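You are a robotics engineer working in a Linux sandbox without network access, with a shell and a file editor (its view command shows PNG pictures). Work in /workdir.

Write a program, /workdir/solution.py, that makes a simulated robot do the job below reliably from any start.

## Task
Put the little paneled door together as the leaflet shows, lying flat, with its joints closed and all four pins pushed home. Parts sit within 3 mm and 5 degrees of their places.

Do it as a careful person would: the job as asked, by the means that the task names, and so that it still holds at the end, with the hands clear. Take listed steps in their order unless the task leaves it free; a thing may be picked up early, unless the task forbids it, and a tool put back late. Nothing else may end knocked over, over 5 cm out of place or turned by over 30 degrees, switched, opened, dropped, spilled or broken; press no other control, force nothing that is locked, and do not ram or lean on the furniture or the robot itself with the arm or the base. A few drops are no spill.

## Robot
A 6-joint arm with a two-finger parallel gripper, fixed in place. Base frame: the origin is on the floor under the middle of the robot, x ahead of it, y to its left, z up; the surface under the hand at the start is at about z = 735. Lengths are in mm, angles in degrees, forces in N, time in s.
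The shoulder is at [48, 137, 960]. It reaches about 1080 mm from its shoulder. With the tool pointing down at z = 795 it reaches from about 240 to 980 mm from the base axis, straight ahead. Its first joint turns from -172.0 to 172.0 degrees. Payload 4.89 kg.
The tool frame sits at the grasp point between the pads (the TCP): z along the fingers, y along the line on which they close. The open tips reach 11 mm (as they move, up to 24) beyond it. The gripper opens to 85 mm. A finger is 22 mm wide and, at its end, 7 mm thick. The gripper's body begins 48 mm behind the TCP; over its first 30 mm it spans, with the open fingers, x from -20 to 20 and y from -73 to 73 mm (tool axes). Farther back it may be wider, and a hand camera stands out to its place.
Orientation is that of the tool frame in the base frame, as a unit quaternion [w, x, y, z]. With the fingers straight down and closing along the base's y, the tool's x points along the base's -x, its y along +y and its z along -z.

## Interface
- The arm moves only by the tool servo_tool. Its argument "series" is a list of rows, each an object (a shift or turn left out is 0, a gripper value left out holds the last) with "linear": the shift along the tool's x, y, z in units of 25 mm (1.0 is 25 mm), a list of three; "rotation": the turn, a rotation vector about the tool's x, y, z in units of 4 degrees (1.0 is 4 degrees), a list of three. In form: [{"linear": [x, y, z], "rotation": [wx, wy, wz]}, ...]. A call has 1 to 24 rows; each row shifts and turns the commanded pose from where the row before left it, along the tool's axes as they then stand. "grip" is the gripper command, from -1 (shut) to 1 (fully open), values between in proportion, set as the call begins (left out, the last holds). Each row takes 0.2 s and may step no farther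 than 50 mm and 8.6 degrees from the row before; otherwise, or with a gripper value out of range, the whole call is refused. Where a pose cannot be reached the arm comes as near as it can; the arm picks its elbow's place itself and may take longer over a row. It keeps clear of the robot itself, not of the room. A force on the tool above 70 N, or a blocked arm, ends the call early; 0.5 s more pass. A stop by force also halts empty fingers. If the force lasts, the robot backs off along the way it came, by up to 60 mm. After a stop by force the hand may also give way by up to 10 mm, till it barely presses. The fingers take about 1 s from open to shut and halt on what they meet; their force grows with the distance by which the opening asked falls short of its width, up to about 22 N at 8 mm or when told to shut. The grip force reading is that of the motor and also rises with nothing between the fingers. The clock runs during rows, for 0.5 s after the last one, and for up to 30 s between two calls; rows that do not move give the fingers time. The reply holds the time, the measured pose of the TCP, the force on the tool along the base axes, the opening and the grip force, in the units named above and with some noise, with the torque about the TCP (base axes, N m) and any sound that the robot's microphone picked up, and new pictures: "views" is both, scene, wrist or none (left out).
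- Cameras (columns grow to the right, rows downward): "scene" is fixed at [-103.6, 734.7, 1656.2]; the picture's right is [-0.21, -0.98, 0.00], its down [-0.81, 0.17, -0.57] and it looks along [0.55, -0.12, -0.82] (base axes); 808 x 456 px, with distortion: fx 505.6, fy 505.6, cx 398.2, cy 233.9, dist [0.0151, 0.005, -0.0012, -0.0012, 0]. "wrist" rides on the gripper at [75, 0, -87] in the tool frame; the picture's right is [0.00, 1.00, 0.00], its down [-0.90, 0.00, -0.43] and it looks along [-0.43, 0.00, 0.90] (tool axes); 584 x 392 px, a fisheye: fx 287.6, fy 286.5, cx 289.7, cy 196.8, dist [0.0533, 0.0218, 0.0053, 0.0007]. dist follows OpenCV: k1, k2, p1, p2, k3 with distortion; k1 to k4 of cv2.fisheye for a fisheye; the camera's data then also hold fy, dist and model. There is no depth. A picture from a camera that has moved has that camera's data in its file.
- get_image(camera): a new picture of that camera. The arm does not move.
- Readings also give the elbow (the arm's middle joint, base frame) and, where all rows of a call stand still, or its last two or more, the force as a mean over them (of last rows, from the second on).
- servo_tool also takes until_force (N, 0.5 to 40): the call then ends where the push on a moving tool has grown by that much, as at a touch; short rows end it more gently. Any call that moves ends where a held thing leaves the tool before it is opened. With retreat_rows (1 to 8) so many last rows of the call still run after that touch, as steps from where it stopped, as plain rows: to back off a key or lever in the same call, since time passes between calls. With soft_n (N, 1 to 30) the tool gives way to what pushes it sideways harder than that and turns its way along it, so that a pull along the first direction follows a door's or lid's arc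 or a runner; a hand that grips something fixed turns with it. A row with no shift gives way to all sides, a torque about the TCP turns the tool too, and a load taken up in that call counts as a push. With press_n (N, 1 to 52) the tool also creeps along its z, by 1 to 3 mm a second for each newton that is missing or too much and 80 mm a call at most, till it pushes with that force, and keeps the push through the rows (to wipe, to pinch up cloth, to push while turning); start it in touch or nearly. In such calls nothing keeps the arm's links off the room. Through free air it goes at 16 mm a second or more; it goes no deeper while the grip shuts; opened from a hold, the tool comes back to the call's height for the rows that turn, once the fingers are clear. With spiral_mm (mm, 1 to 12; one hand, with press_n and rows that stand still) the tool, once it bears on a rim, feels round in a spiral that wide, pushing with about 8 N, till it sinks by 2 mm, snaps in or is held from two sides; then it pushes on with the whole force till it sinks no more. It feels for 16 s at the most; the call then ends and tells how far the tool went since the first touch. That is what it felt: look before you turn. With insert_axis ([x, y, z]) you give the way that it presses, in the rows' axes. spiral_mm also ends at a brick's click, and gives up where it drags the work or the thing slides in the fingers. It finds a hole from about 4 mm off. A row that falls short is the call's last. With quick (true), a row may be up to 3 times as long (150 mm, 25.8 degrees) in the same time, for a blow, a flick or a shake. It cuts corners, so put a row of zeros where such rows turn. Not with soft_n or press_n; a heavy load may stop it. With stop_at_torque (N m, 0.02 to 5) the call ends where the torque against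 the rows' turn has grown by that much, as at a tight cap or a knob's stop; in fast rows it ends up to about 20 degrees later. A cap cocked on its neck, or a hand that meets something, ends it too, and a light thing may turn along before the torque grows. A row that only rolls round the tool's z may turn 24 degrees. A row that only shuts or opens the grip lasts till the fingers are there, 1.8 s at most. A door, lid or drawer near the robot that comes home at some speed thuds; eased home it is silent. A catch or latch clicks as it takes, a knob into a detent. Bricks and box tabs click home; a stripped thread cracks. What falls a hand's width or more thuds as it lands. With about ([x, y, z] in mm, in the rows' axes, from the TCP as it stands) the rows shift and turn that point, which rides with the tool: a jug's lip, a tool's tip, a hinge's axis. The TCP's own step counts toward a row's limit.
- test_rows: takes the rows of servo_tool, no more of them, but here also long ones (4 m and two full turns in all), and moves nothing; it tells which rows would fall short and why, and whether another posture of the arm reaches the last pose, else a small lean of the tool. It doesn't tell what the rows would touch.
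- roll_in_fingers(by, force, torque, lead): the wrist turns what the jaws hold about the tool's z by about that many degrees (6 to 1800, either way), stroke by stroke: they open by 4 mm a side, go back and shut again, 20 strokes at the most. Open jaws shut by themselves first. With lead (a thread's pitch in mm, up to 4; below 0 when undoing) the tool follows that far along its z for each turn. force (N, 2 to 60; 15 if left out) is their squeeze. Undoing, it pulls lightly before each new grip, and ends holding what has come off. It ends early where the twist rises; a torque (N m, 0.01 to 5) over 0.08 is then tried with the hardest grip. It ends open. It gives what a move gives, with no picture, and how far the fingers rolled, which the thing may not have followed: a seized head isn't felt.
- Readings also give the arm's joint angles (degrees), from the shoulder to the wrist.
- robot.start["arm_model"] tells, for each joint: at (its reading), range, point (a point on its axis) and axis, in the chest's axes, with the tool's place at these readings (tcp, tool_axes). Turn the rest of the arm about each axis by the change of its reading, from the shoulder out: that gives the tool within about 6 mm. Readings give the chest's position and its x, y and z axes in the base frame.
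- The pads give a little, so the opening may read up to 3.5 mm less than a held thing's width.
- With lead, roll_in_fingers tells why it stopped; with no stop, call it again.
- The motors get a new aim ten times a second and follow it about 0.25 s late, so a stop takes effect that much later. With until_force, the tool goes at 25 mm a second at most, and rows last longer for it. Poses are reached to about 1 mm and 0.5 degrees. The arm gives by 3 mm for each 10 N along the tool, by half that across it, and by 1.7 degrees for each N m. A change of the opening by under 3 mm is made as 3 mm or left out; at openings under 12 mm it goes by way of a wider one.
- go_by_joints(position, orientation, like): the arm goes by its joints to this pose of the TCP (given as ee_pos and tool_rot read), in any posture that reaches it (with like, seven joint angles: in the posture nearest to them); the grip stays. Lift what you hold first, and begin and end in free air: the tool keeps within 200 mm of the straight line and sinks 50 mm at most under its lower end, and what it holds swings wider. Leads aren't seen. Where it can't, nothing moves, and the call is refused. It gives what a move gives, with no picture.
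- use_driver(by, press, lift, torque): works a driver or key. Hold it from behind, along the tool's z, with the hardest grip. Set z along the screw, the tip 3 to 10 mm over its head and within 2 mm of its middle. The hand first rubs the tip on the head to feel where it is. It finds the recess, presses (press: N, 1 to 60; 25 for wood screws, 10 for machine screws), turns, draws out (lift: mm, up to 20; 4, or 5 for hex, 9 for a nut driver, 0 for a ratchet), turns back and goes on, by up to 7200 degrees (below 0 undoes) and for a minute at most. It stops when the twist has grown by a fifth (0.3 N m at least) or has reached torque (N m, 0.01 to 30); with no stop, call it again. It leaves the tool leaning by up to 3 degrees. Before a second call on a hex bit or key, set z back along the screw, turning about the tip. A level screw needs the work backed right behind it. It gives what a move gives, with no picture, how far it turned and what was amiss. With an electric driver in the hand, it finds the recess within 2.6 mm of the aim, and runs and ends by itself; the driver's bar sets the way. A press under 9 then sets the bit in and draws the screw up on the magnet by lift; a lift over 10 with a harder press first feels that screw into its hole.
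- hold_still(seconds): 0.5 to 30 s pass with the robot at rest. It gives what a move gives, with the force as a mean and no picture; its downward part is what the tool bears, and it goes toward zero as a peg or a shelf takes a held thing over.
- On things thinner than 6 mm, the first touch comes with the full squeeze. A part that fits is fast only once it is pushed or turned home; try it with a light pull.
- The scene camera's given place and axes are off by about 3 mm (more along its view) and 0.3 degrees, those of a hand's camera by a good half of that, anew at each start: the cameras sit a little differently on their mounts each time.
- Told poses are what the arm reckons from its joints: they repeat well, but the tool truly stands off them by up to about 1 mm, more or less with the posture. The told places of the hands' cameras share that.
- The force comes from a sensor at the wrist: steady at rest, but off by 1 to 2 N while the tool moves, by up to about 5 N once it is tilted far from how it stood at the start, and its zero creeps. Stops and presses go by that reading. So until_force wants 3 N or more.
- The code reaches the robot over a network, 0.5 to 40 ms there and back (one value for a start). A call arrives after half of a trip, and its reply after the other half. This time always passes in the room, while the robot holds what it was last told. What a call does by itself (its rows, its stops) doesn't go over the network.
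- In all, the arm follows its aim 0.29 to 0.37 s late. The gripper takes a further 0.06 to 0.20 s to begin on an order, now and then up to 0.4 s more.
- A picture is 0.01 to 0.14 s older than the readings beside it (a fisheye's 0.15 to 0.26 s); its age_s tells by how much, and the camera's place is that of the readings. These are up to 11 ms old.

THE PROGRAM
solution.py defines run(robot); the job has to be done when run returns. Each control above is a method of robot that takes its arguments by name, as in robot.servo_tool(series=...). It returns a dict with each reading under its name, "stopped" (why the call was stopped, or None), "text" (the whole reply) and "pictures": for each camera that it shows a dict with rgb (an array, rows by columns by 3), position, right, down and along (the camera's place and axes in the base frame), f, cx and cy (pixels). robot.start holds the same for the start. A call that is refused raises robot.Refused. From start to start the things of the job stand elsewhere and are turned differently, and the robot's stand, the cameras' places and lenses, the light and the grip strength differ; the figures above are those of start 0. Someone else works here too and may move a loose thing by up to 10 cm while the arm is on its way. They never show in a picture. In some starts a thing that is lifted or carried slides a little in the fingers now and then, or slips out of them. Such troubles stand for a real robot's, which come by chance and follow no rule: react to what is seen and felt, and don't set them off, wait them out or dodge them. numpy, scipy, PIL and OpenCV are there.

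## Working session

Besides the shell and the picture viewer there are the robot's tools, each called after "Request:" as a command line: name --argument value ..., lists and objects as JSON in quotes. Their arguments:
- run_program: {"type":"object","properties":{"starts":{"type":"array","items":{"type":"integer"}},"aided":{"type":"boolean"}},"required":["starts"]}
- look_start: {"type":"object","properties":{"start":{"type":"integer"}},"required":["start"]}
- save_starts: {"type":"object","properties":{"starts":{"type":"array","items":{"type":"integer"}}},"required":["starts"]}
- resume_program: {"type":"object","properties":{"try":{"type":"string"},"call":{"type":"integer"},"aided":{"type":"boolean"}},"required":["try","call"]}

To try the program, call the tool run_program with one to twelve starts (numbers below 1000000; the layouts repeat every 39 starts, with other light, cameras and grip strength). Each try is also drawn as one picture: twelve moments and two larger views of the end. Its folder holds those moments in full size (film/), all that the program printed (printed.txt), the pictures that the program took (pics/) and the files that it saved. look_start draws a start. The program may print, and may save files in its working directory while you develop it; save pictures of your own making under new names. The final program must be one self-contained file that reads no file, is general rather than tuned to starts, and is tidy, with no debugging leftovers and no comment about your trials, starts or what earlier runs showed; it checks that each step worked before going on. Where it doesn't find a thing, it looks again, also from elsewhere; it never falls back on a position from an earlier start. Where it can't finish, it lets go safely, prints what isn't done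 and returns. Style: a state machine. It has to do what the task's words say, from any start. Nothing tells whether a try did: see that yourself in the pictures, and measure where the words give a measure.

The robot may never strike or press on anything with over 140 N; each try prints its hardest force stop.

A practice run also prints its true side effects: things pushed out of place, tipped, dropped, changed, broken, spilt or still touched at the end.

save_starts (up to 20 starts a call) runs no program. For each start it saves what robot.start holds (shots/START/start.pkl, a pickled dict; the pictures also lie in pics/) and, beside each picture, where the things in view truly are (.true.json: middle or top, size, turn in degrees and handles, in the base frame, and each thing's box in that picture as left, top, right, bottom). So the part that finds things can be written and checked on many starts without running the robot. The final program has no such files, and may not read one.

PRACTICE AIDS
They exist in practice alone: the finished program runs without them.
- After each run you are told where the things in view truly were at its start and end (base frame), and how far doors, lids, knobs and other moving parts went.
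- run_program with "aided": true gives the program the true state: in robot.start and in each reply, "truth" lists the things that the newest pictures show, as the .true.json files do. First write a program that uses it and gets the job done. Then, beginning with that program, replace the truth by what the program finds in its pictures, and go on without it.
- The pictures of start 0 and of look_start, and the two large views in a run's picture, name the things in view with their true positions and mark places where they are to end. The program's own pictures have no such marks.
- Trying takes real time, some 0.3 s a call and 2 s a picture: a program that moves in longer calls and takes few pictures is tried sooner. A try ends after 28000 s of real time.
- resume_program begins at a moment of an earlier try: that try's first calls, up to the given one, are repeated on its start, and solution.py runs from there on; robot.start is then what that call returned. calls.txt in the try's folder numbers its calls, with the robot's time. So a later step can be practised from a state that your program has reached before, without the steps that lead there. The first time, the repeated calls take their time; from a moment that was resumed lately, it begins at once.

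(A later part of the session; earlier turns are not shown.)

Request:
run_program --starts '[15,16,18,19,20,21,24,25]'

```text
start 15: the program ran to its end; ended at 814 s after 343 calls; force stops 0; side effects: none; picture: runs/020_start15/film.png
truly, at the start (base frame, mm): knob stile middle [359.0, 575.0, 756.0], turned -60.0 degrees; drilled end rail middle [359.0, 822.0, 746.0], turned -45.0 degrees; drilled end rail middle [602.0, 384.0, 746.0], turned 114.0 degrees; double-grooved rail middle [506.0, 586.0, 746.0], turned 26.0 degrees; raised panel middle [229.0, 878.0, 746.0], turned 13.0 degrees; raised panel middle [700.0, 523.0, 746.0], turned -125.0 degrees; walnut pin middle [143.0, 809.0, 751.0], turned -1.0 degrees; walnut pin middle [193.0, 787.0, 751.0], turned 144.0 degrees; walnut pin middle [210.0, 638.0, 751.0], turned -121.0 degrees; walnut pin middle [422.0, 950.0, 751.0], turned 71.0 degrees; turned spacer middle [652.0, 222.0, 755.0], turned -51.0 degrees
truly, at the end (base frame, mm): knob stile middle [544.0, 382.0, 756.0], turned -112.0 degrees; drilled end rail middle [436.0, 711.0, 746.0], turned -52.0 degrees; drilled end rail middle [548.0, 570.0, 746.0], turned 128.0 degrees; double-grooved rail middle [492.0, 641.0, 746.0], turned -52.0 degrees; raised panel middle [229.0, 878.0, 746.0], turned 13.0 degrees; raised panel middle [521.0, 605.0, 746.0], turned -52.0 degrees; walnut pin middle [143.0, 809.0, 751.0], turned -1.0 degrees; walnut pin middle [484.0, 748.0, 753.0], turned 107.0 degrees; walnut pin middle [210.0, 638.0, 751.0], turned -121.0 degrees; walnut pin middle [595.0, 607.0, 753.0], turned 67.0 degrees; hinge stile middle [544.0, 681.0, 746.0], turned -52.0 degrees; leaflet middle [667.0,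 837.0, 868.0], turned -50.0 degrees; pin holder middle [233.0, 710.0, 750.0], turned -51.0 degrees; cherry sample middle [147.0, 962.0, 743.0], turned -54.0 degrees
truly, parts that move: brown mailer right inner wall turns from 90 (shut) to 0 (open) degrees: -0 at the start, -0 to -0 on the way, -0 at the end; brown mailer right wall top turns from 90 (shut) to 0 (open) degrees: -0 at the start, -0 to -0 on the way, -0 at the end; brown mailer right outer wall turns from 90 (shut) to 0 (open) degrees: -0 at the start, -0 to -0 on the way, -0 at the end; brown mailer right back ear turns from 90 (shut) to 0 (open) degrees: 0 at the start, 0 to 0 on the way, 0 at the end; brown mailer right lid wing turns from 90 (shut) to 0 (open) degrees: 0 at the start, 0 to 0 on the way, 0 at the end
While fitting the three rails: the knob stile is not in the fingers.
While fitting the three rails: the end rail is not where it was.
While sliding in the two panels: the end rail is not where it was.
While finding the parts: the middle rail is not to be seen.
While finding the parts: the middle rail is not to be seen.
While finding the parts: the middle rail is not to be seen.
Not done: middle rail, panel, knob stile, pin, pin

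start 16: the program ran to its end; ended at 639 s after 326 calls; force stops 0; side effects: none; picture: runs/020_start16/film.png
truly, at the start (base frame, mm): knob stile middle [266.0, 465.0, 756.0], turned 133.0 degrees; drilled end rail middle [362.0, 549.0, 746.0], turned -13.0 degrees; drilled end rail middle [651.0, 400.0, 746.0], turned 130.0 degrees; double-grooved rail middle [557.0, 492.0, 746.0], turned -34.0 degrees; raised panel middle [163.0, 868.0, 746.0], turned -71.0 degrees; raised panel middle [436.0, 290.0, 746.0], turned 126.0 degrees; walnut pin middle [335.0, 771.0, 751.0], turned 144.0 degrees; walnut pin middle [218.0, 692.0, 751.0], turned 1.0 degrees; walnut pin middle [234.0, 794.0, 751.0], turned 105.0 degrees; walnut pin middle [286.0, 741.0, 751.0], turned -98.0 degrees; pin holder middle [127.0, 675.0, 750.0], turned -51.0 degrees
truly, at the end (base frame, mm): knob stile middle [336.0, 566.0, 756.0], turned 129.0 degrees; drilled end rail middle [443.0, 536.0, 746.0], turned 129.0 degrees; drilled end rail middle [331.0, 676.0, 746.0], turned -52.0 degrees; double-grooved rail middle [387.0, 606.0, 746.0], turned -51.0 degrees; raised panel middle [359.0, 642.0, 746.0], turned -51.0 degrees; raised panel middle [415.0, 572.0, 746.0], turned 129.0 degrees; walnut pin middle [489.0, 573.0, 753.0], turned -157.0 degrees; walnut pin middle [284.0, 639.0, 753.0], turned -20.0 degrees; walnut pin middle [396.0, 499.0, 753.0], turned 70.0 degrees; walnut pin middle [378.0, 713.0, 753.0], turned -139.0 degrees; hinge stile middle [438.0, 646.0, 746.0], turned -51.0 degrees; pin holder middle [127.0, 675.0, 750.0], turned -51.0 degrees; leaflet middle [524.0, 819.0, 868.0], turned -50.0 degrees
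truly, parts that move: brown mailer right inner wall turns from 90 (shut) to 0 (open) degrees: -0 at the start, -0 to -0 on the way, -0 at the end; brown mailer right wall top turns from 90 (shut) to 0 (open) degrees: -0 at the start, -0 to -0 on the way, -0 at the end; brown mailer right back ear turns from 90 (shut) to 0 (open) degrees: 0 at the start, 0 to 0 on the way, 0 at the end
While pinning the hinge side: a move was stopped: stopped in row 16: the held thing left the tool; the commanded pose is now the measured one.
The door is put together.

start 18: the program ran to its end; ended at 564 s after 301 calls; force stops 0; side effects: none; picture: runs/020_start18/film.png
truly, at the start (base frame, mm): knob stile middle [609.0, 459.0, 756.0], turned -145.0 degrees; drilled end rail middle [516.0, 603.0, 746.0], turned -32.0 degrees; drilled end rail middle [838.0, 324.0, 746.0], turned -45.0 degrees; double-grooved rail middle [786.0, 462.0, 746.0], turned -32.0 degrees; raised panel middle [550.0, 778.0, 746.0], turned -35.0 degrees; raised panel middle [629.0, 343.0, 746.0], turned 128.0 degrees; walnut pin middle [433.0, 520.0, 751.0], turned -105.0 degrees; walnut pin middle [561.0, 558.0, 751.0], turned 63.0 degrees; walnut pin middle [336.0, 569.0, 751.0], turned -55.0 degrees; walnut pin middle [511.0, 477.0, 751.0], turned 63.0 degrees; turned spacer middle [794.0, 152.0, 755.0], turned -51.0 degrees; turned spacer middle [827.0, 86.0, 755.0], turned -51.0 degrees; large drill bushing middle [879.0, 195.0, 757.0], turned -51.0 degrees; small drill bushing middle [905.0, 162.0, 757.0], turned -51.0 degrees; bushing holder middle [909.0, 192.0, 748.0], turned -51.0 degrees; medium drill bushing middle [900.0, 239.0, 757.0], turned -51.0 degrees
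truly, at the end (base frame, mm): knob stile middle [582.0, 531.0, 756.0], turned 129.0 degrees; drilled end rail middle [577.0, 643.0, 746.0], turned -51.0 degrees; drilled end rail middle [689.0, 502.0, 746.0], turned 129.0 degrees; double-grooved rail middle [633.0, 572.0, 746.0], turned -51.0 degrees; raised panel middle [604.0, 607.0, 746.0], turned -51.0 degrees; raised panel middle [661.0, 537.0, 746.0], turned 129.0 degrees; walnut pin middle [529.0, 605.0, 753.0], turned -117.0 degrees; walnut pin middle [623.0, 680.0, 753.0], turned 49.0 degrees; walnut pin middle [642.0, 464.0, 753.0], turned -61.0 degrees; walnut pin middle [735.0, 539.0, 753.0], turned 72.0 degrees; hinge stile middle [683.0, 613.0, 746.0], turned -51.0 degrees; pin holder middle [374.0, 639.0, 750.0], turned -52.0 degrees; leaflet middle [920.0, 637.0, 868.0], turned -50.0 degrees
truly, parts that move: brown mailer right inner wall turns from 90 (shut) to 0 (open) degrees: -0 at the start, -0 to -0 on the way, -0 at the end; brown mailer right wall top turns from 90 (shut) to 0 (open) degrees: -0 at the start, -0 to -0 on the way, -0 at the end
The door is put together.

start 19: the program ran to its end; ended at 603 s after 322 calls; force stops 0; side effects: none; picture: runs/020_start19/film.png
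truly, at the start (base frame, mm): knob stile middle [374.0, 424.0, 756.0], turned 130.0 degrees; drilled end rail middle [490.0, 764.0, 746.0], turned -44.0 degrees; drilled end rail middle [731.0, 298.0, 746.0], turned 166.0 degrees; double-grooved rail middle [560.0, 376.0, 746.0], turned -39.0 degrees; raised panel middle [282.0, 783.0, 746.0], turned -15.0 degrees; raised panel middle [569.0, 236.0, 746.0], turned -7.0 degrees; walnut pin middle [403.0, 686.0, 751.0], turned -131.0 degrees; walnut pin middle [499.0, 530.0, 751.0], turned -116.0 degrees; walnut pin middle [395.0, 757.0, 751.0], turned -172.0 degrees; walnut pin middle [492.0, 386.0, 751.0], turned -26.0 degrees; turned spacer middle [688.0, 116.0, 755.0], turned -51.0 degrees; turned spacer middle [721.0, 51.0, 755.0], turned -51.0 degrees; large drill bushing middle [772.0, 159.0, 757.0], turned -51.0 degrees; small drill bushing middle [799.0, 126.0, 757.0], turned -51.0 degrees; medium drill bushing middle [794.0, 203.0, 757.0], turned -51.0 degrees; bushing holder middle [803.0, 157.0, 748.0], turned -51.0 degrees
truly, at the end (base frame, mm): knob stile middle [477.0, 495.0, 756.0], turned 128.0 degrees; drilled end rail middle [472.0, 606.0, 746.0], turned -51.0 degrees; drilled end rail middle [583.0, 465.0, 746.0], turned 129.0 degrees; double-grooved rail middle [528.0, 536.0, 746.0], turned -51.0 degrees; raised panel middle [500.0, 572.0, 746.0], turned -52.0 degrees; raised panel middle [556.0, 502.0, 746.0], turned -51.0 degrees; walnut pin middle [631.0, 503.0, 753.0], turned -153.0 degrees; walnut pin middle [536.0, 427.0, 753.0], turned -114.0 degrees; walnut pin middle [518.0, 644.0, 753.0], turned 166.0 degrees; walnut pin middle [424.0, 568.0, 753.0], turned -9.0 degrees;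 hinge stile middle [578.0, 576.0, 746.0], turned -51.0 degrees; pin holder middle [268.0, 604.0, 750.0], turned -51.0 degrees; leaflet middle [753.0, 616.0, 868.0], turned -46.0 degrees
truly, parts that move: brown mailer right inner wall turns from 90 (shut) to 0 (open) degrees: -0 at the start, -0 to -0 on the way, -0 at the end; brown mailer right wall top turns from 90 (shut) to 0 (open) degrees: -0 at the start, -0 to -0 on the way, -0 at the end; brown mailer right back ear turns from 90 (shut) to 0 (open) degrees: 0 at the start, 0 to 0 on the way, 0 at the end
While fitting the three rails: a move was stopped: stopped in row 6: the held thing left the tool; the commanded pose is now the measured one.
The door is put together.

start 20: the program ran to its end; ended at 939 s after 459 calls; force stops 0; side effects: none; picture: runs/020_start20/film.png
truly, at the start (base frame, mm): knob stile middle [528.0, 502.0, 756.0], turned -44.0 degrees; drilled end rail middle [438.0, 704.0, 746.0], turned -121.0 degrees; drilled end rail middle [780.0, 281.0, 746.0], turned 2.0 degrees; double-grooved rail middle [676.0, 362.0, 746.0], turned -32.0 degrees; raised panel middle [218.0, 641.0, 746.0], turned 129.0 degrees; raised panel middle [587.0, 227.0, 746.0], turned 7.0 degrees; walnut pin middle [447.0, 820.0, 751.0], turned -13.0 degrees; walnut pin middle [422.0, 391.0, 751.0], turned -47.0 degrees; walnut pin middle [422.0, 454.0, 751.0], turned -88.0 degrees; walnut pin middle [378.0, 342.0, 751.0], turned 66.0 degrees; pin holder middle [303.0, 568.0, 750.0], turned -51.0 degrees
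truly, at the end (base frame, mm): knob stile middle [513.0, 459.0, 756.0], turned 129.0 degrees; drilled end rail middle [508.0, 570.0, 746.0], turned -51.0 degrees; drilled end rail middle [620.0, 429.0, 746.0], turned 129.0 degrees; double-grooved rail middle [564.0, 500.0, 746.0], turned -51.0 degrees; raised panel middle [535.0, 535.0, 746.0], turned 129.0 degrees; raised panel middle [592.0, 465.0, 746.0], turned -52.0 degrees; walnut pin middle [555.0, 608.0, 753.0], turned -36.0 degrees; walnut pin middle [572.0, 392.0, 753.0], turned -88.0 degrees; walnut pin middle [667.0, 467.0, 753.0], turned 75.0 degrees; walnut pin middle [461.0, 532.0, 753.0], turned 74.0 degrees; hinge stile middle [614.0, 540.0, 746.0], turned -51.0 degrees; pin holder middle [303.0, 568.0, 750.0], turned -51.0 degrees; leaflet middle [780.0, 624.0, 868.0], turned -47.0 degrees
truly, parts that move: brown mailer right inner wall turns from 90 (shut) to 0 (open) degrees: -0 at the start, -0 to -0 on the way, -0 at the end; brown mailer right wall top turns from 90 (shut) to 0 (open) degrees: -0 at the start, -0 to -0 on the way, -0 at the end; brown mailer right outer wall turns from 90 (shut) to 0 (open) degrees: -0 at the start, -0 to -0 on the way, -0 at the end; brown mailer right front ear turns from 90 (shut) to 0 (open) degrees: -0 at the start, -0 to -0 on the way, -0 at the end; brown mailer right lid wing turns from 90 (shut) to 0 (open) degrees: 0 at the start, 0 to 0 on the way, 0 at the end
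While fitting the three rails: a move was stopped: stopped in row 13: the held thing left the tool; the commanded pose is now the measured one.
While pinning the hinge side: a move was stopped: stopped in row 4: the held thing left the tool; the commanded pose is now the measured one.
While pinning the hinge side: a move was stopped: stopped in row 5: the held thing left the tool; the commanded pose is now the measured one.
While pinning the hinge side: the pin is not in the fingers.
While sliding in the two panels: a move was stopped: stopped in row 19: the held thing left the tool; the commanded pose is now the measured one.
The door is put together.

start 21: the program ran to its end; ended at 1058 s after 382 calls; force stops 0; side effects: none; picture: runs/020_start21/film.png
truly, at the start (base frame, mm): knob stile middle [598.0, 222.0, 756.0], turned -153.0 degrees; drilled end rail middle [519.0, 435.0, 746.0], turned -124.0 degrees; drilled end rail middle [742.0, 0.0, 746.0], turned 26.0 degrees; double-grooved rail middle [865.0, 160.0, 746.0], turned -77.0 degrees; raised panel middle [605.0, 686.0, 746.0], turned 16.0 degrees; raised panel middle [479.0, 294.0, 746.0], turned -141.0 degrees; walnut pin middle [326.0, 442.0, 751.0], turned -86.0 degrees; walnut pin middle [520.0, 557.0, 751.0], turned 134.0 degrees; walnut pin middle [705.0, 184.0, 751.0], turned 125.0 degrees; walnut pin middle [584.0, 455.0, 751.0], turned 45.0 degrees; pin holder middle [409.0, 392.0, 750.0], turned -51.0 degrees; hinge stile middle [719.0, 363.0, 746.0], turned -51.0 degrees
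truly, at the end (base frame, mm): knob stile middle [554.0, 510.0, 756.0], turned -142.0 degrees; drilled end rail middle [613.0, 394.0, 746.0], turned -52.0 degrees; drilled end rail middle [725.0, 253.0, 746.0], turned 128.0 degrees; double-grooved rail middle [669.0, 324.0, 746.0], turned -52.0 degrees; raised panel middle [605.0, 686.0, 746.0], turned 16.0 degrees; raised panel middle [479.0, 294.0, 746.0], turned -141.0 degrees; walnut pin middle [660.0, 431.0, 753.0], turned 127.0 degrees; walnut pin middle [771.0, 290.0, 753.0], turned 53.0 degrees; hinge stile middle [720.0, 364.0, 746.0], turned -52.0 degrees; leaflet middle [921.0, 408.0, 868.0], turned -50.0 degrees; pin holder middle [409.0, 392.0, 750.0], turned -52.0 degrees; medium drill bushing middle [935.0, -9.0, 757.0], turned -51.0 degrees; turned spacer middle [829.0, -96.0, 755.0], turned -51.0 degrees; large drill bushing middle [914.0, -53.0, 757.0], turned -51.0 degrees; small drill bushing middle [961.0, -42.0, 757.0], turned -52.0 degrees; bushing holder middle [944.0, -56.0, 748.0], turned -51.0 degrees
truly, parts that move: brown mailer right inner wall turns from 90 (shut) to 0 (open) degrees: -0 at the start, -0 to -0 on the way, -0 at the end; brown mailer right wall top turns from 90 (shut) to 0 (open) degrees: -0 at the start, -0 to -0 on the way, -0 at the end; brown mailer right outer wall turns from 90 (shut) to 0 (open) degrees: -0 at the start, -0 to -0 on the way, -0 at the end; brown mailer right lid wing turns from 90 (shut) to 0 (open) degrees: 0 at the start, 0 to 0 on the way, 0 at the end
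While sliding in the two panels: the end rail is not where it was.
While finding the parts: the middle rail is not to be seen.
While finding the parts: the middle rail is not to be seen.
While finding the parts: the middle rail is not to be seen.
While finding the parts: the middle rail is not to be seen.
While finding the parts: the middle rail is not to be seen.
Not done: middle rail, panel, panel, knob stile, pin, pin

start 24: the program ran to its end; ended at 663 s after 341 calls; force stops 0; side effects: none; picture: runs/020_start24/film.png
truly, at the start (base frame, mm): knob stile middle [468.0, 471.0, 756.0], turned -31.0 degrees; drilled end rail middle [337.0, 617.0, 746.0], turned -44.0 degrees; drilled end rail middle [536.0, 205.0, 746.0], turned 139.0 degrees; double-grooved rail middle [682.0, 368.0, 746.0], turned 54.0 degrees; raised panel middle [260.0, 754.0, 746.0], turned 167.0 degrees; raised panel middle [380.0, 324.0, 746.0], turned -148.0 degrees; walnut pin middle [298.0, 503.0, 751.0], turned -91.0 degrees; walnut pin middle [393.0, 435.0, 751.0], turned -169.0 degrees; walnut pin middle [339.0, 435.0, 751.0], turned -34.0 degrees; walnut pin middle [267.0, 419.0, 751.0], turned -156.0 degrees; pin holder middle [197.0, 604.0, 750.0], turned -51.0 degrees; hinge stile middle [507.0, 576.0, 746.0], turned -51.0 degrees
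truly, at the end (base frame, mm): knob stile middle [406.0, 493.0, 756.0], turned 129.0 degrees; drilled end rail middle [401.0, 606.0, 746.0], turned -50.0 degrees; drilled end rail middle [513.0, 465.0, 746.0], turned 130.0 degrees; double-grooved rail middle [457.0, 535.0, 746.0], turned 130.0 degrees; raised panel middle [428.0, 570.0, 746.0], turned 129.0 degrees; raised panel middle [484.0, 500.0, 746.0], turned -51.0 degrees; walnut pin middle [447.0, 644.0, 753.0], turned -80.0 degrees; walnut pin middle [466.0, 426.0, 753.0], turned -170.0 degrees; walnut pin middle [559.0, 503.0, 753.0], turned -39.0 degrees; walnut pin middle [354.0, 567.0, 753.0], turned -162.0 degrees; hinge stile middle [507.0, 577.0, 746.0], turned -51.0 degrees; pin holder middle [196.0, 604.0, 750.0], turned -51.0 degrees; leaflet middle [683.0, 673.0, 868.0], turned -50.0 degrees
truly, parts that move: brown mailer right inner wall turns from 90 (shut) to 0 (open) degrees: -0 at the start, -0 to -0 on the way, -0 at the end; brown mailer right wall top turns from 90 (shut) to 0 (open) degrees: -0 at the start, -0 to -0 on the way, -0 at the end; brown mailer right back ear turns from 90 (shut) to 0 (open) degrees: 0 at the start, 0 to 0 on the way, 0 at the end; brown mailer right outer wall turns from 90 (shut) to 0 (open) degrees: -0 at the start, -0 to -0 on the way, -0 at the end; brown mailer right lid wing turns from 90 (shut) to 0 (open) degrees: 0 at the start, 0 to 0 on the way, 0 at the end; brown mailer right front ear turns from 90 (shut) to 0 (open) degrees: -0 at the start, -0 to -0 on the way, -0 at the end
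While pinning the hinge side: a move was stopped: stopped in row 15: the held thing left the tool; the commanded pose is now the measured one.
While pinning the knob side: the pin is not where it was.
The door is put together.

start 25: the program ran to its end; ended at 810 s after 285 calls; force stops 0; side effects: none; picture: runs/020_start25/film.png
truly, at the start (base frame, mm): knob stile middle [567.0, 404.0, 756.0], turned -136.0 degrees; drilled end rail middle [478.0, 556.0, 746.0], turned -51.0 degrees; drilled end rail middle [818.0, 274.0, 746.0], turned 126.0 degrees; double-grooved rail middle [762.0, 370.0, 746.0], turned -22.0 degrees; raised panel middle [445.0, 804.0, 746.0], turned -61.0 degrees; raised panel middle [588.0, 267.0, 746.0], turned 3.0 degrees; walnut pin middle [463.0, 716.0, 751.0], turned -107.0 degrees; walnut pin middle [344.0, 726.0, 751.0], turned -78.0 degrees; walnut pin middle [237.0, 623.0, 751.0], turned -108.0 degrees; walnut pin middle [351.0, 475.0, 751.0], turned 66.0 degrees; pin holder middle [339.0, 604.0, 750.0], turned -51.0 degrees
truly, at the end (base frame, mm): knob stile middle [733.0, 398.0, 756.0], turned -142.0 degrees; drilled end rail middle [543.0, 606.0, 746.0], turned -51.0 degrees; drilled end rail middle [757.0, 303.0, 755.0], turned -47.0 degrees; double-grooved rail middle [599.0, 535.0, 746.0], turned -51.0 degrees; raised panel middle [445.0, 804.0, 746.0], turned -61.0 degrees; raised panel middle [588.0, 267.0, 746.0], turned 3.0 degrees; walnut pin middle [463.0, 716.0, 751.0], turned -107.0 degrees; walnut pin middle [344.0, 726.0, 751.0], turned -78.0 degrees; medium drill bushing middle [864.0, 203.0, 757.0], turned -51.0 degrees; large drill bushing middle [843.0, 159.0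, 757.0], turned -51.0 degrees; small drill bushing middle [891.0, 170.0, 757.0], turned -51.0 degrees; bushing holder middle [873.0, 157.0, 748.0], turned -51.0 degrees; turned spacer middle [759.0, 116.0, 755.0], turned -51.0 degrees; small drill bushing middle [869.0, 126.0, 757.0], turned -51.0 degrees; medium drill bushing middle [917.0, 137.0, 757.0], turned -51.0 degrees; turned spacer middle [792.0, 51.0, 755.0], turned -51.0 degrees
truly, parts that move: brown mailer right inner wall turns from 90 (shut) to 0 (open) degrees: -0 at the start, -0 to -0 on the way, -0 at the end; brown mailer right wall top turns from 90 (shut) to 0 (open) degrees: -0 at the start, -0 to -0 on the way, -0 at the end; brown mailer right outer wall turns from 90 (shut) to 0 (open) degrees: -0 at the start, -0 to -0 on the way, -0 at the end; brown mailer right lid wing turns from 90 (shut) to 0 (open) degrees: 0 at the start, 0 to 0 on the way, 0 at the end
While fitting the three rails: a move was stopped: stopped in row 6: the held thing left the tool; the commanded pose is now the measured one.
While finding the parts: the end rail is not to be seen.
While finding the parts: the end rail is not to be seen.
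While finding the parts: the end rail is not to be seen.
While finding the parts: the end rail is not to be seen.
While finding the parts: the end rail is not to be seen.
Not done: end rail, panel, panel, knob stile, pin, pin, pin, pin
```

```bash
cd /workdir && ls && wc -l src/*.py && cat src/10_geometry.py src/20_arm.py
```

```text
__pycache__
a1.py
a2.py
a3.py
a4.py
a5.py
a6.py
a7.py
a8.py
a9.py
b1.py
b2.py
b3.py
b4.py
build.sh
cam.py
d1.py
d2.py
dcase.py
dev.py
dev_survey.py
devtail.py
droptail.py
e1.py
e2.py
e3.py
e4.py
ed.py
hinge.json
lay.py
lib.py
mkdrop.sh
mont.py
old_survey_solution.py
pics
replay.py
runs
shots
sim.py
simpin.py
smoke.py
solution.py
src
src_bak_016
src_bak_018
start0
t1.py
t10.py
t11.py
t12.py
t13.py
t14.py
t15.py
t16.py
t17.py
t2.py
t3.py
t4.py
t5.py
t6.py
t7.py
t8.py
t9.py
tr.sh
v
   168 src/10_geometry.py
   185 src/20_arm.py
   160 src/30_camera.py
   293 src/40_things.py
    54 src/45_door.py
   386 src/50_bench.py
   336 src/60_planner.py
   243 src/70_hands.py
   290 src/80_job.py
  2115 total
"""Puts the paneled door together in the order of its leaflet.

Lengths are in mm, angles in degrees, forces in N.  The door's frame sits under the middle of
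the hinge stile: x along the stile, y towards the batten behind it, z up from the bench.
"""
import contextlib
import enum
import functools
import itertools

import cv2
import numpy as np
from scipy.spatial import ConvexHull
from scipy.spatial.transform import Rotation


class Setback(Exception):
    """A step did not go as meant; the state machine looks again and tries anew."""


class NoVantage(Setback):
    """The hand's camera cannot get a view of a spot."""


# ----------------------------------------------------------------------------------------------
# Geometry
# ----------------------------------------------------------------------------------------------

UP = np.array([0.0, 0.0, 1.0])


def rotation(vector):
    return Rotation.from_rotvec(vector, degrees=True).as_matrix()


def rotation_vector(matrix):
    return Rotation.from_matrix(matrix).as_rotvec(degrees=True)


def about_z(angle):
    c, s = np.cos(np.radians(angle)), np.sin(np.radians(angle))
    return np.array([[c, -s, 0.0], [s, c, 0.0], [0.0, 0.0, 1.0]])


def heading(vector):
    return np.degrees(np.arctan2(vector[1], vector[0]))


def wrap(angle, period=360.0):
    return (angle + period / 2) % period - period / 2


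def norm(vectors):
    return np.linalg.norm(vectors, axis=-1)


def unit(vectors):
    return vectors / (norm(vectors)[..., None] + 1e-12)


class Pose:
    """A rigid frame.  Called with points of its own, it gives them in its parent's frame."""

    def __init__(self, p, axes=None):
        self.p = np.array(p, float)
        self.axes = np.eye(3) if axes is None else axes

    def __call__(self, points):
        return np.asarray(points, float) @ self.axes.T + self.p

    def __mul__(self, other):
        return Pose(self(other.p), self.axes @ other.axes)

    def local(self, points):
        return (np.asarray(points, float) - self.p) @ self.axes

    def inverse(self):
        return Pose(-self.p @ self.axes, self.axes.T)

    def nudged(self, step):
        """Shifted by step[:3] and turned by step[3:], both along its own axes."""
        return self * Pose(step[:3], rotation(step[3:]))

    @property
    def yaw(self):
        return heading(self.axes[:, 0])

    @property
    def tilt(self):
        return np.degrees(np.arccos(np.clip(self.axes[2, 2], -1.0, 1.0)))


def flat(x, y, z=0.0, yaw=0.0):
    return Pose([x, y, z], about_z(yaw))


class Hand(Pose):
    """A pose of the tool with its closing line level.

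    With no lean the fingers point down and the camera looks out towards yaw; a positive lean
    swings the fingertips out that way too.
    """

    def __init__(self, p, yaw, lean=0.0):
        c, s = np.cos(np.radians(lean)), np.sin(np.radians(lean))
        super().__init__(p, about_z(yaw) @ np.array([[-c, 0.0, s], [0.0, 1.0, 0.0], [-s, 0.0, -c]]))
        self.turn, self.lean = yaw, lean

    def shifted(self, by):
        return Hand(self.p + by, self.turn, self.lean)

    def backed(self, distance):
        return self.shifted(-distance * self.axes[:, 2])

    def placing(self, point, target):
        """The same attitude, with a point of the tool's frame at the target."""
        return self.shifted(target - self(point))

    def at_height(self, z):
        return Hand([self.p[0], self.p[1], z], self.turn, self.lean)

    def carried(self, source, target):
        """Where the hand is once the thing it holds has gone from one level pose to another."""
        turn = target.yaw - source.yaw
        return Hand(target.p + about_z(turn) @ (self.p - source.p), self.turn + turn, self.lean)


def box(x, y, z):
    """The corners of a box; each argument is a range, or a half width about zero."""
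    spans = [s if isinstance(s, tuple) else (-s, s) for s in (x, y, z)]
    return np.array(list(itertools.product(*spans)), float)


def ring(x, y, z, radius, count=20):
    angles = np.linspace(0, 2 * np.pi, count, endpoint=False)
    return np.stack([x + radius * np.cos(angles), y + radius * np.sin(angles), np.full(count, z)], 1)


def turned(*profile):
    """Points round a turned body on the z axis, from (height, radius) pairs."""
    return np.vstack([ring(0, 0, z, radius) for z, radius in profile])


def lattice(x, y, z, pitch):
    """Points that fill a box, given as for box()."""
    spans = [s if isinstance(s, tuple) else (-s, s) for s in (x, y, z)]
    ticks = [np.linspace(a, b, int(np.ceil(abs(b - a) / pitch)) + 1) for a, b in spans]
    return np.stack(np.meshgrid(*ticks, indexing="ij"), -1).reshape(-1, 3)


class Solid:
    """A convex body, as its corner points and as the planes that bound it."""

    def __init__(self, *points):
        self.points = np.vstack(points)
        planes = np.unique(ConvexHull(self.points).equations.round(5), axis=0)
        self.normals, self.offsets = planes[:, :3], planes[:, 3]

    def distance(self, points):
        """How far the points are outside it, at least; below zero inside."""
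        return (points @ self.normals.T + self.offsets).max(-1)

    def entry(self, eye, points):
        """Where the lines from eye through the points enter it (1 is at the point), or infinity."""
        rate = (points - eye) @ self.normals.T
        at = -(self.normals @ eye + self.offsets) / np.where(abs(rate) < 1e-9, 1e-9, rate)
        first = np.where(rate < 0, at, -np.inf).max(-1)
        return np.where(first < np.where(rate >= 0, at, np.inf).min(-1), first, np.inf)


# ----------------------------------------------------------------------------------------------
# The arm
# ----------------------------------------------------------------------------------------------

FULL_OPENING = 85.0
CAMERA_PLACE = np.array([75.0, 0.0, -87.0])


def tip_reach(opening):
    """How far the fingertips stand out beyond the TCP."""
    return np.interp(opening, [0, 14, 25, 40, 55, 70, 85], [24.0, 24.1, 23.9, 22.3, 19.8, 16.0, 10.5])


def grip_command(opening):
    return float(np.clip(2 * opening / FULL_OPENING - 1, -1, 1))


def line(start, goal, pace):
    """Evenly spaced hands from start to goal, at most pace (mm) and 7 degrees apart."""
    turn, lean = goal.turn - start.turn, goal.lean - start.lean
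    count = int(np.ceil(max(norm(goal.p - start.p) / pace, np.hypot(turn, lean) / 7.0, 1.0)))
    return [Hand(start.p + f * (goal.p - start.p), start.turn + f * turn, start.lean + f * lean)
            for f in np.arange(1, count + 1) / count]


class Kinematics:
    """Tells which poses the arm reaches with its elbow up."""

    STRETCH = 0.988
    ROLL_LIMIT = 166.0

    def __init__(self, start):
        model = start["arm_model"]
        points, axes = np.array(model["point"], float), np.array(model["axis"], float)
        side = axes[1]

        def link(a, b):
            return norm(np.cross(points[b] - points[a], side))

        self.base = points[0] + start["chest position"]
        self.length = link(1, 3) + link(3, 4)
        self.offset = (points[5] - points[0]) @ side
        self.wrist = abs((points[6] - points[5]) @ axes[5])
        self.tool = abs((np.array(model["tcp"]) - points[5]) @ axes[6])

    def bearing(self, p):
        """The heading of the arm's plane when it reaches for p."""
        d = np.asarray(p)[:2] - self.base[:2]
        return heading(d) - np.degrees(np.arcsin(min(1.0, self.offset / norm(d))))

    def wrist_points(self, hand):
        """The wrist's two joints and the forearm's end, from the tool inwards."""
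        along = hand.axes[:, 2]
        outer = hand.p - self.tool * along
        side = about_z(self.bearing(outer))[:, 1]
        inner = outer - self.wrist * unit(np.cross(along, side))
        return np.array([outer, inner, inner - self.offset * side])

    def solve(self, hand):
        """How far the arm is stretched (1 is straight) and the roll of its last joint."""
        outer, inner, forearm = self.wrist_points(hand)
        x, y, _ = (outer - inner) @ hand.axes
        return norm(forearm - self.base) / self.length, np.degrees(np.arctan2(y, -x))

    def reaches(self, hand):
        stretch, roll = self.solve(hand)
        return 0.2 < stretch < self.STRETCH and abs(roll) < self.ROLL_LIMIT

    def unwound(self, hand):
        """The same pose, with the yaw counted the way that the last joint can turn to it."""
        bearing = self.bearing(hand.p - self.tool * hand.axes[:, 2])
        middle = bearing - self.solve(hand)[1]
        return Hand(hand.p, middle + wrap(hand.turn - middle), hand.lean)


class Arm:
    """Moves the tool.  Rows count from the commanded pose, which is tracked by a Kalman filter."""

    MAX_ROWS = 24
    REST = {"linear": [0.0, 0.0, 0.0]}
    SCATTER = np.diag([0.4, 0.4, 0.4, 0.15, 0.15, 0.15]) ** 2

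    def __init__(self, robot):
        self.robot = robot
        self.kinematics = Kinematics(robot.start)
        self.pads = Pose([0, 0, 0])
        self.read(robot.start)
        self.command = self.pose
        self.doubt = 4 * self.SCATTER
        self.aim = self.hand

    def read(self, reply):
        w, x, y, z = reply["tool_rot"]
        self.reply = reply
        self.pose = Pose(reply["ee_pos"], Rotation.from_quat([x, y, z, w]).as_matrix()) * self.pads
        self.opening = reply["opening"]
        self.force = np.array(reply["wrist_force"], float)

    def centre_on_pads(self, offset):
        """From now on poses are those of the true middle between the pads, offset along the tool's y."""
        self.pads = Pose([0, offset, 0])
        self.command = self.command * self.pads
        self.aim = self.aim.shifted(offset * self.aim.axes[:, 1])
        self.read(self.reply)

    @property
    def hand(self):
        """The measured pose as a Hand."""
        axes = self.pose.axes
        yaw = heading(axes[:, 1]) - 90
        lean = np.degrees(np.arctan2(axes[:, 2] @ about_z(yaw)[:, 0], -axes[2, 2]))
        return self.kinematics.unwound(Hand(self.pose.p, yaw, lean))

    def move(self, *goals, pace=35.0, guard=None, opening=None):
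        """Goes through the goals in straight lines.  Returns False if it was stopped on the way."""
        path, last = [], self.aim
        for goal in goals:
            goal = self.kinematics.unwound(goal)
            path += line(last, goal, pace) + [goal] * (len(goals) > 1)
            last = goal
        options = {} if guard is None else {"until_force": guard}
        if opening is not None:
            options["grip"] = grip_command(opening)
        return all(self.send(path[i:i + self.MAX_ROWS], options)
                   for i in range(0, len(path), self.MAX_ROWS))

    def send(self, path, options):
        rows, last = [], self.command
        for pose in path:
            step = self.pads * last.inverse() * pose * self.pads.inverse()
            rows.append({"linear": (step.p / 25).tolist(),
                         "rotation": (rotation_vector(step.axes) / 4).tolist()})
            last = pose
        start = self.command
        self.read(self.robot.servo_tool(series=rows, **options))
        stopped = bool(self.reply["stopped"])
        self.aim = path[-1]
        if stopped:
            self.aim = self.stopping_place(path)
        self.track(start, stopped)
        return not stopped

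    def stopping_place(self, path):
        """The commanded pose after a stop: on the path, as far along as the tool got."""
        nearest = min(path, key=lambda pose: norm(pose.p - self.pose.p)
                      + norm(rotation_vector(pose.axes.T @ self.pose.axes)))
        way = unit(path[-1].p - self.command.p)
        aim = nearest.shifted(way * ((self.pose.p - nearest.p) @ way))
        strayed = norm(aim.p - self.pose.p) > 2 or norm(rotation_vector(aim.axes.T @ self.pose.axes)) > 1
        return self.hand if strayed else aim

    def track(self, start, stopped):
        carry = np.eye(6)
        carry[:3, 3:] = np.radians(np.cross(self.aim.p - start.p, np.eye(3)))
        self.doubt = carry @ self.doubt @ carry.T + self.SCATTER * (1.0 if stopped else 0.01)
        miss = np.r_[self.pose.p - self.aim.p, rotation_vector(self.pose.axes @ self.aim.axes.T)]
        if norm(miss[:3]) > 3:
            self.doubt = self.doubt + 100 * self.SCATTER
        gain = self.doubt @ np.linalg.inv(self.doubt + self.SCATTER)
        drift = gain @ miss
        self.doubt = (np.eye(6) - gain) @ self.doubt
        self.command = Pose(self.aim.p + drift[:3], rotation(drift[3:]) @ self.aim.axes)

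    def settle(self, goal):
        """Goes to a pose in free air and trims what the joints' stiction leaves."""
        self.move(goal)
        for _ in range(2):
            miss = goal.p - self.pose.p
            if norm(miss[:2]) < 0.45:
                break
            self.move(self.aim.shifted(0.7 * miss))

    def grip(self, opening):
        """Works the fingers with the arm at rest."""
        self.read(self.robot.servo_tool(series=[self.REST], grip=grip_command(opening)))

    def holds(self, width):
        return abs(self.opening - width) < 0.15 * width + 2 and self.reply["gripper_force"] > 8

    def picture(self):
        """A wrist picture taken at rest."""
        self.read(self.robot.servo_tool(series=[self.REST], views="wrist"))
        return self.reply["pictures"]["wrist"]
```

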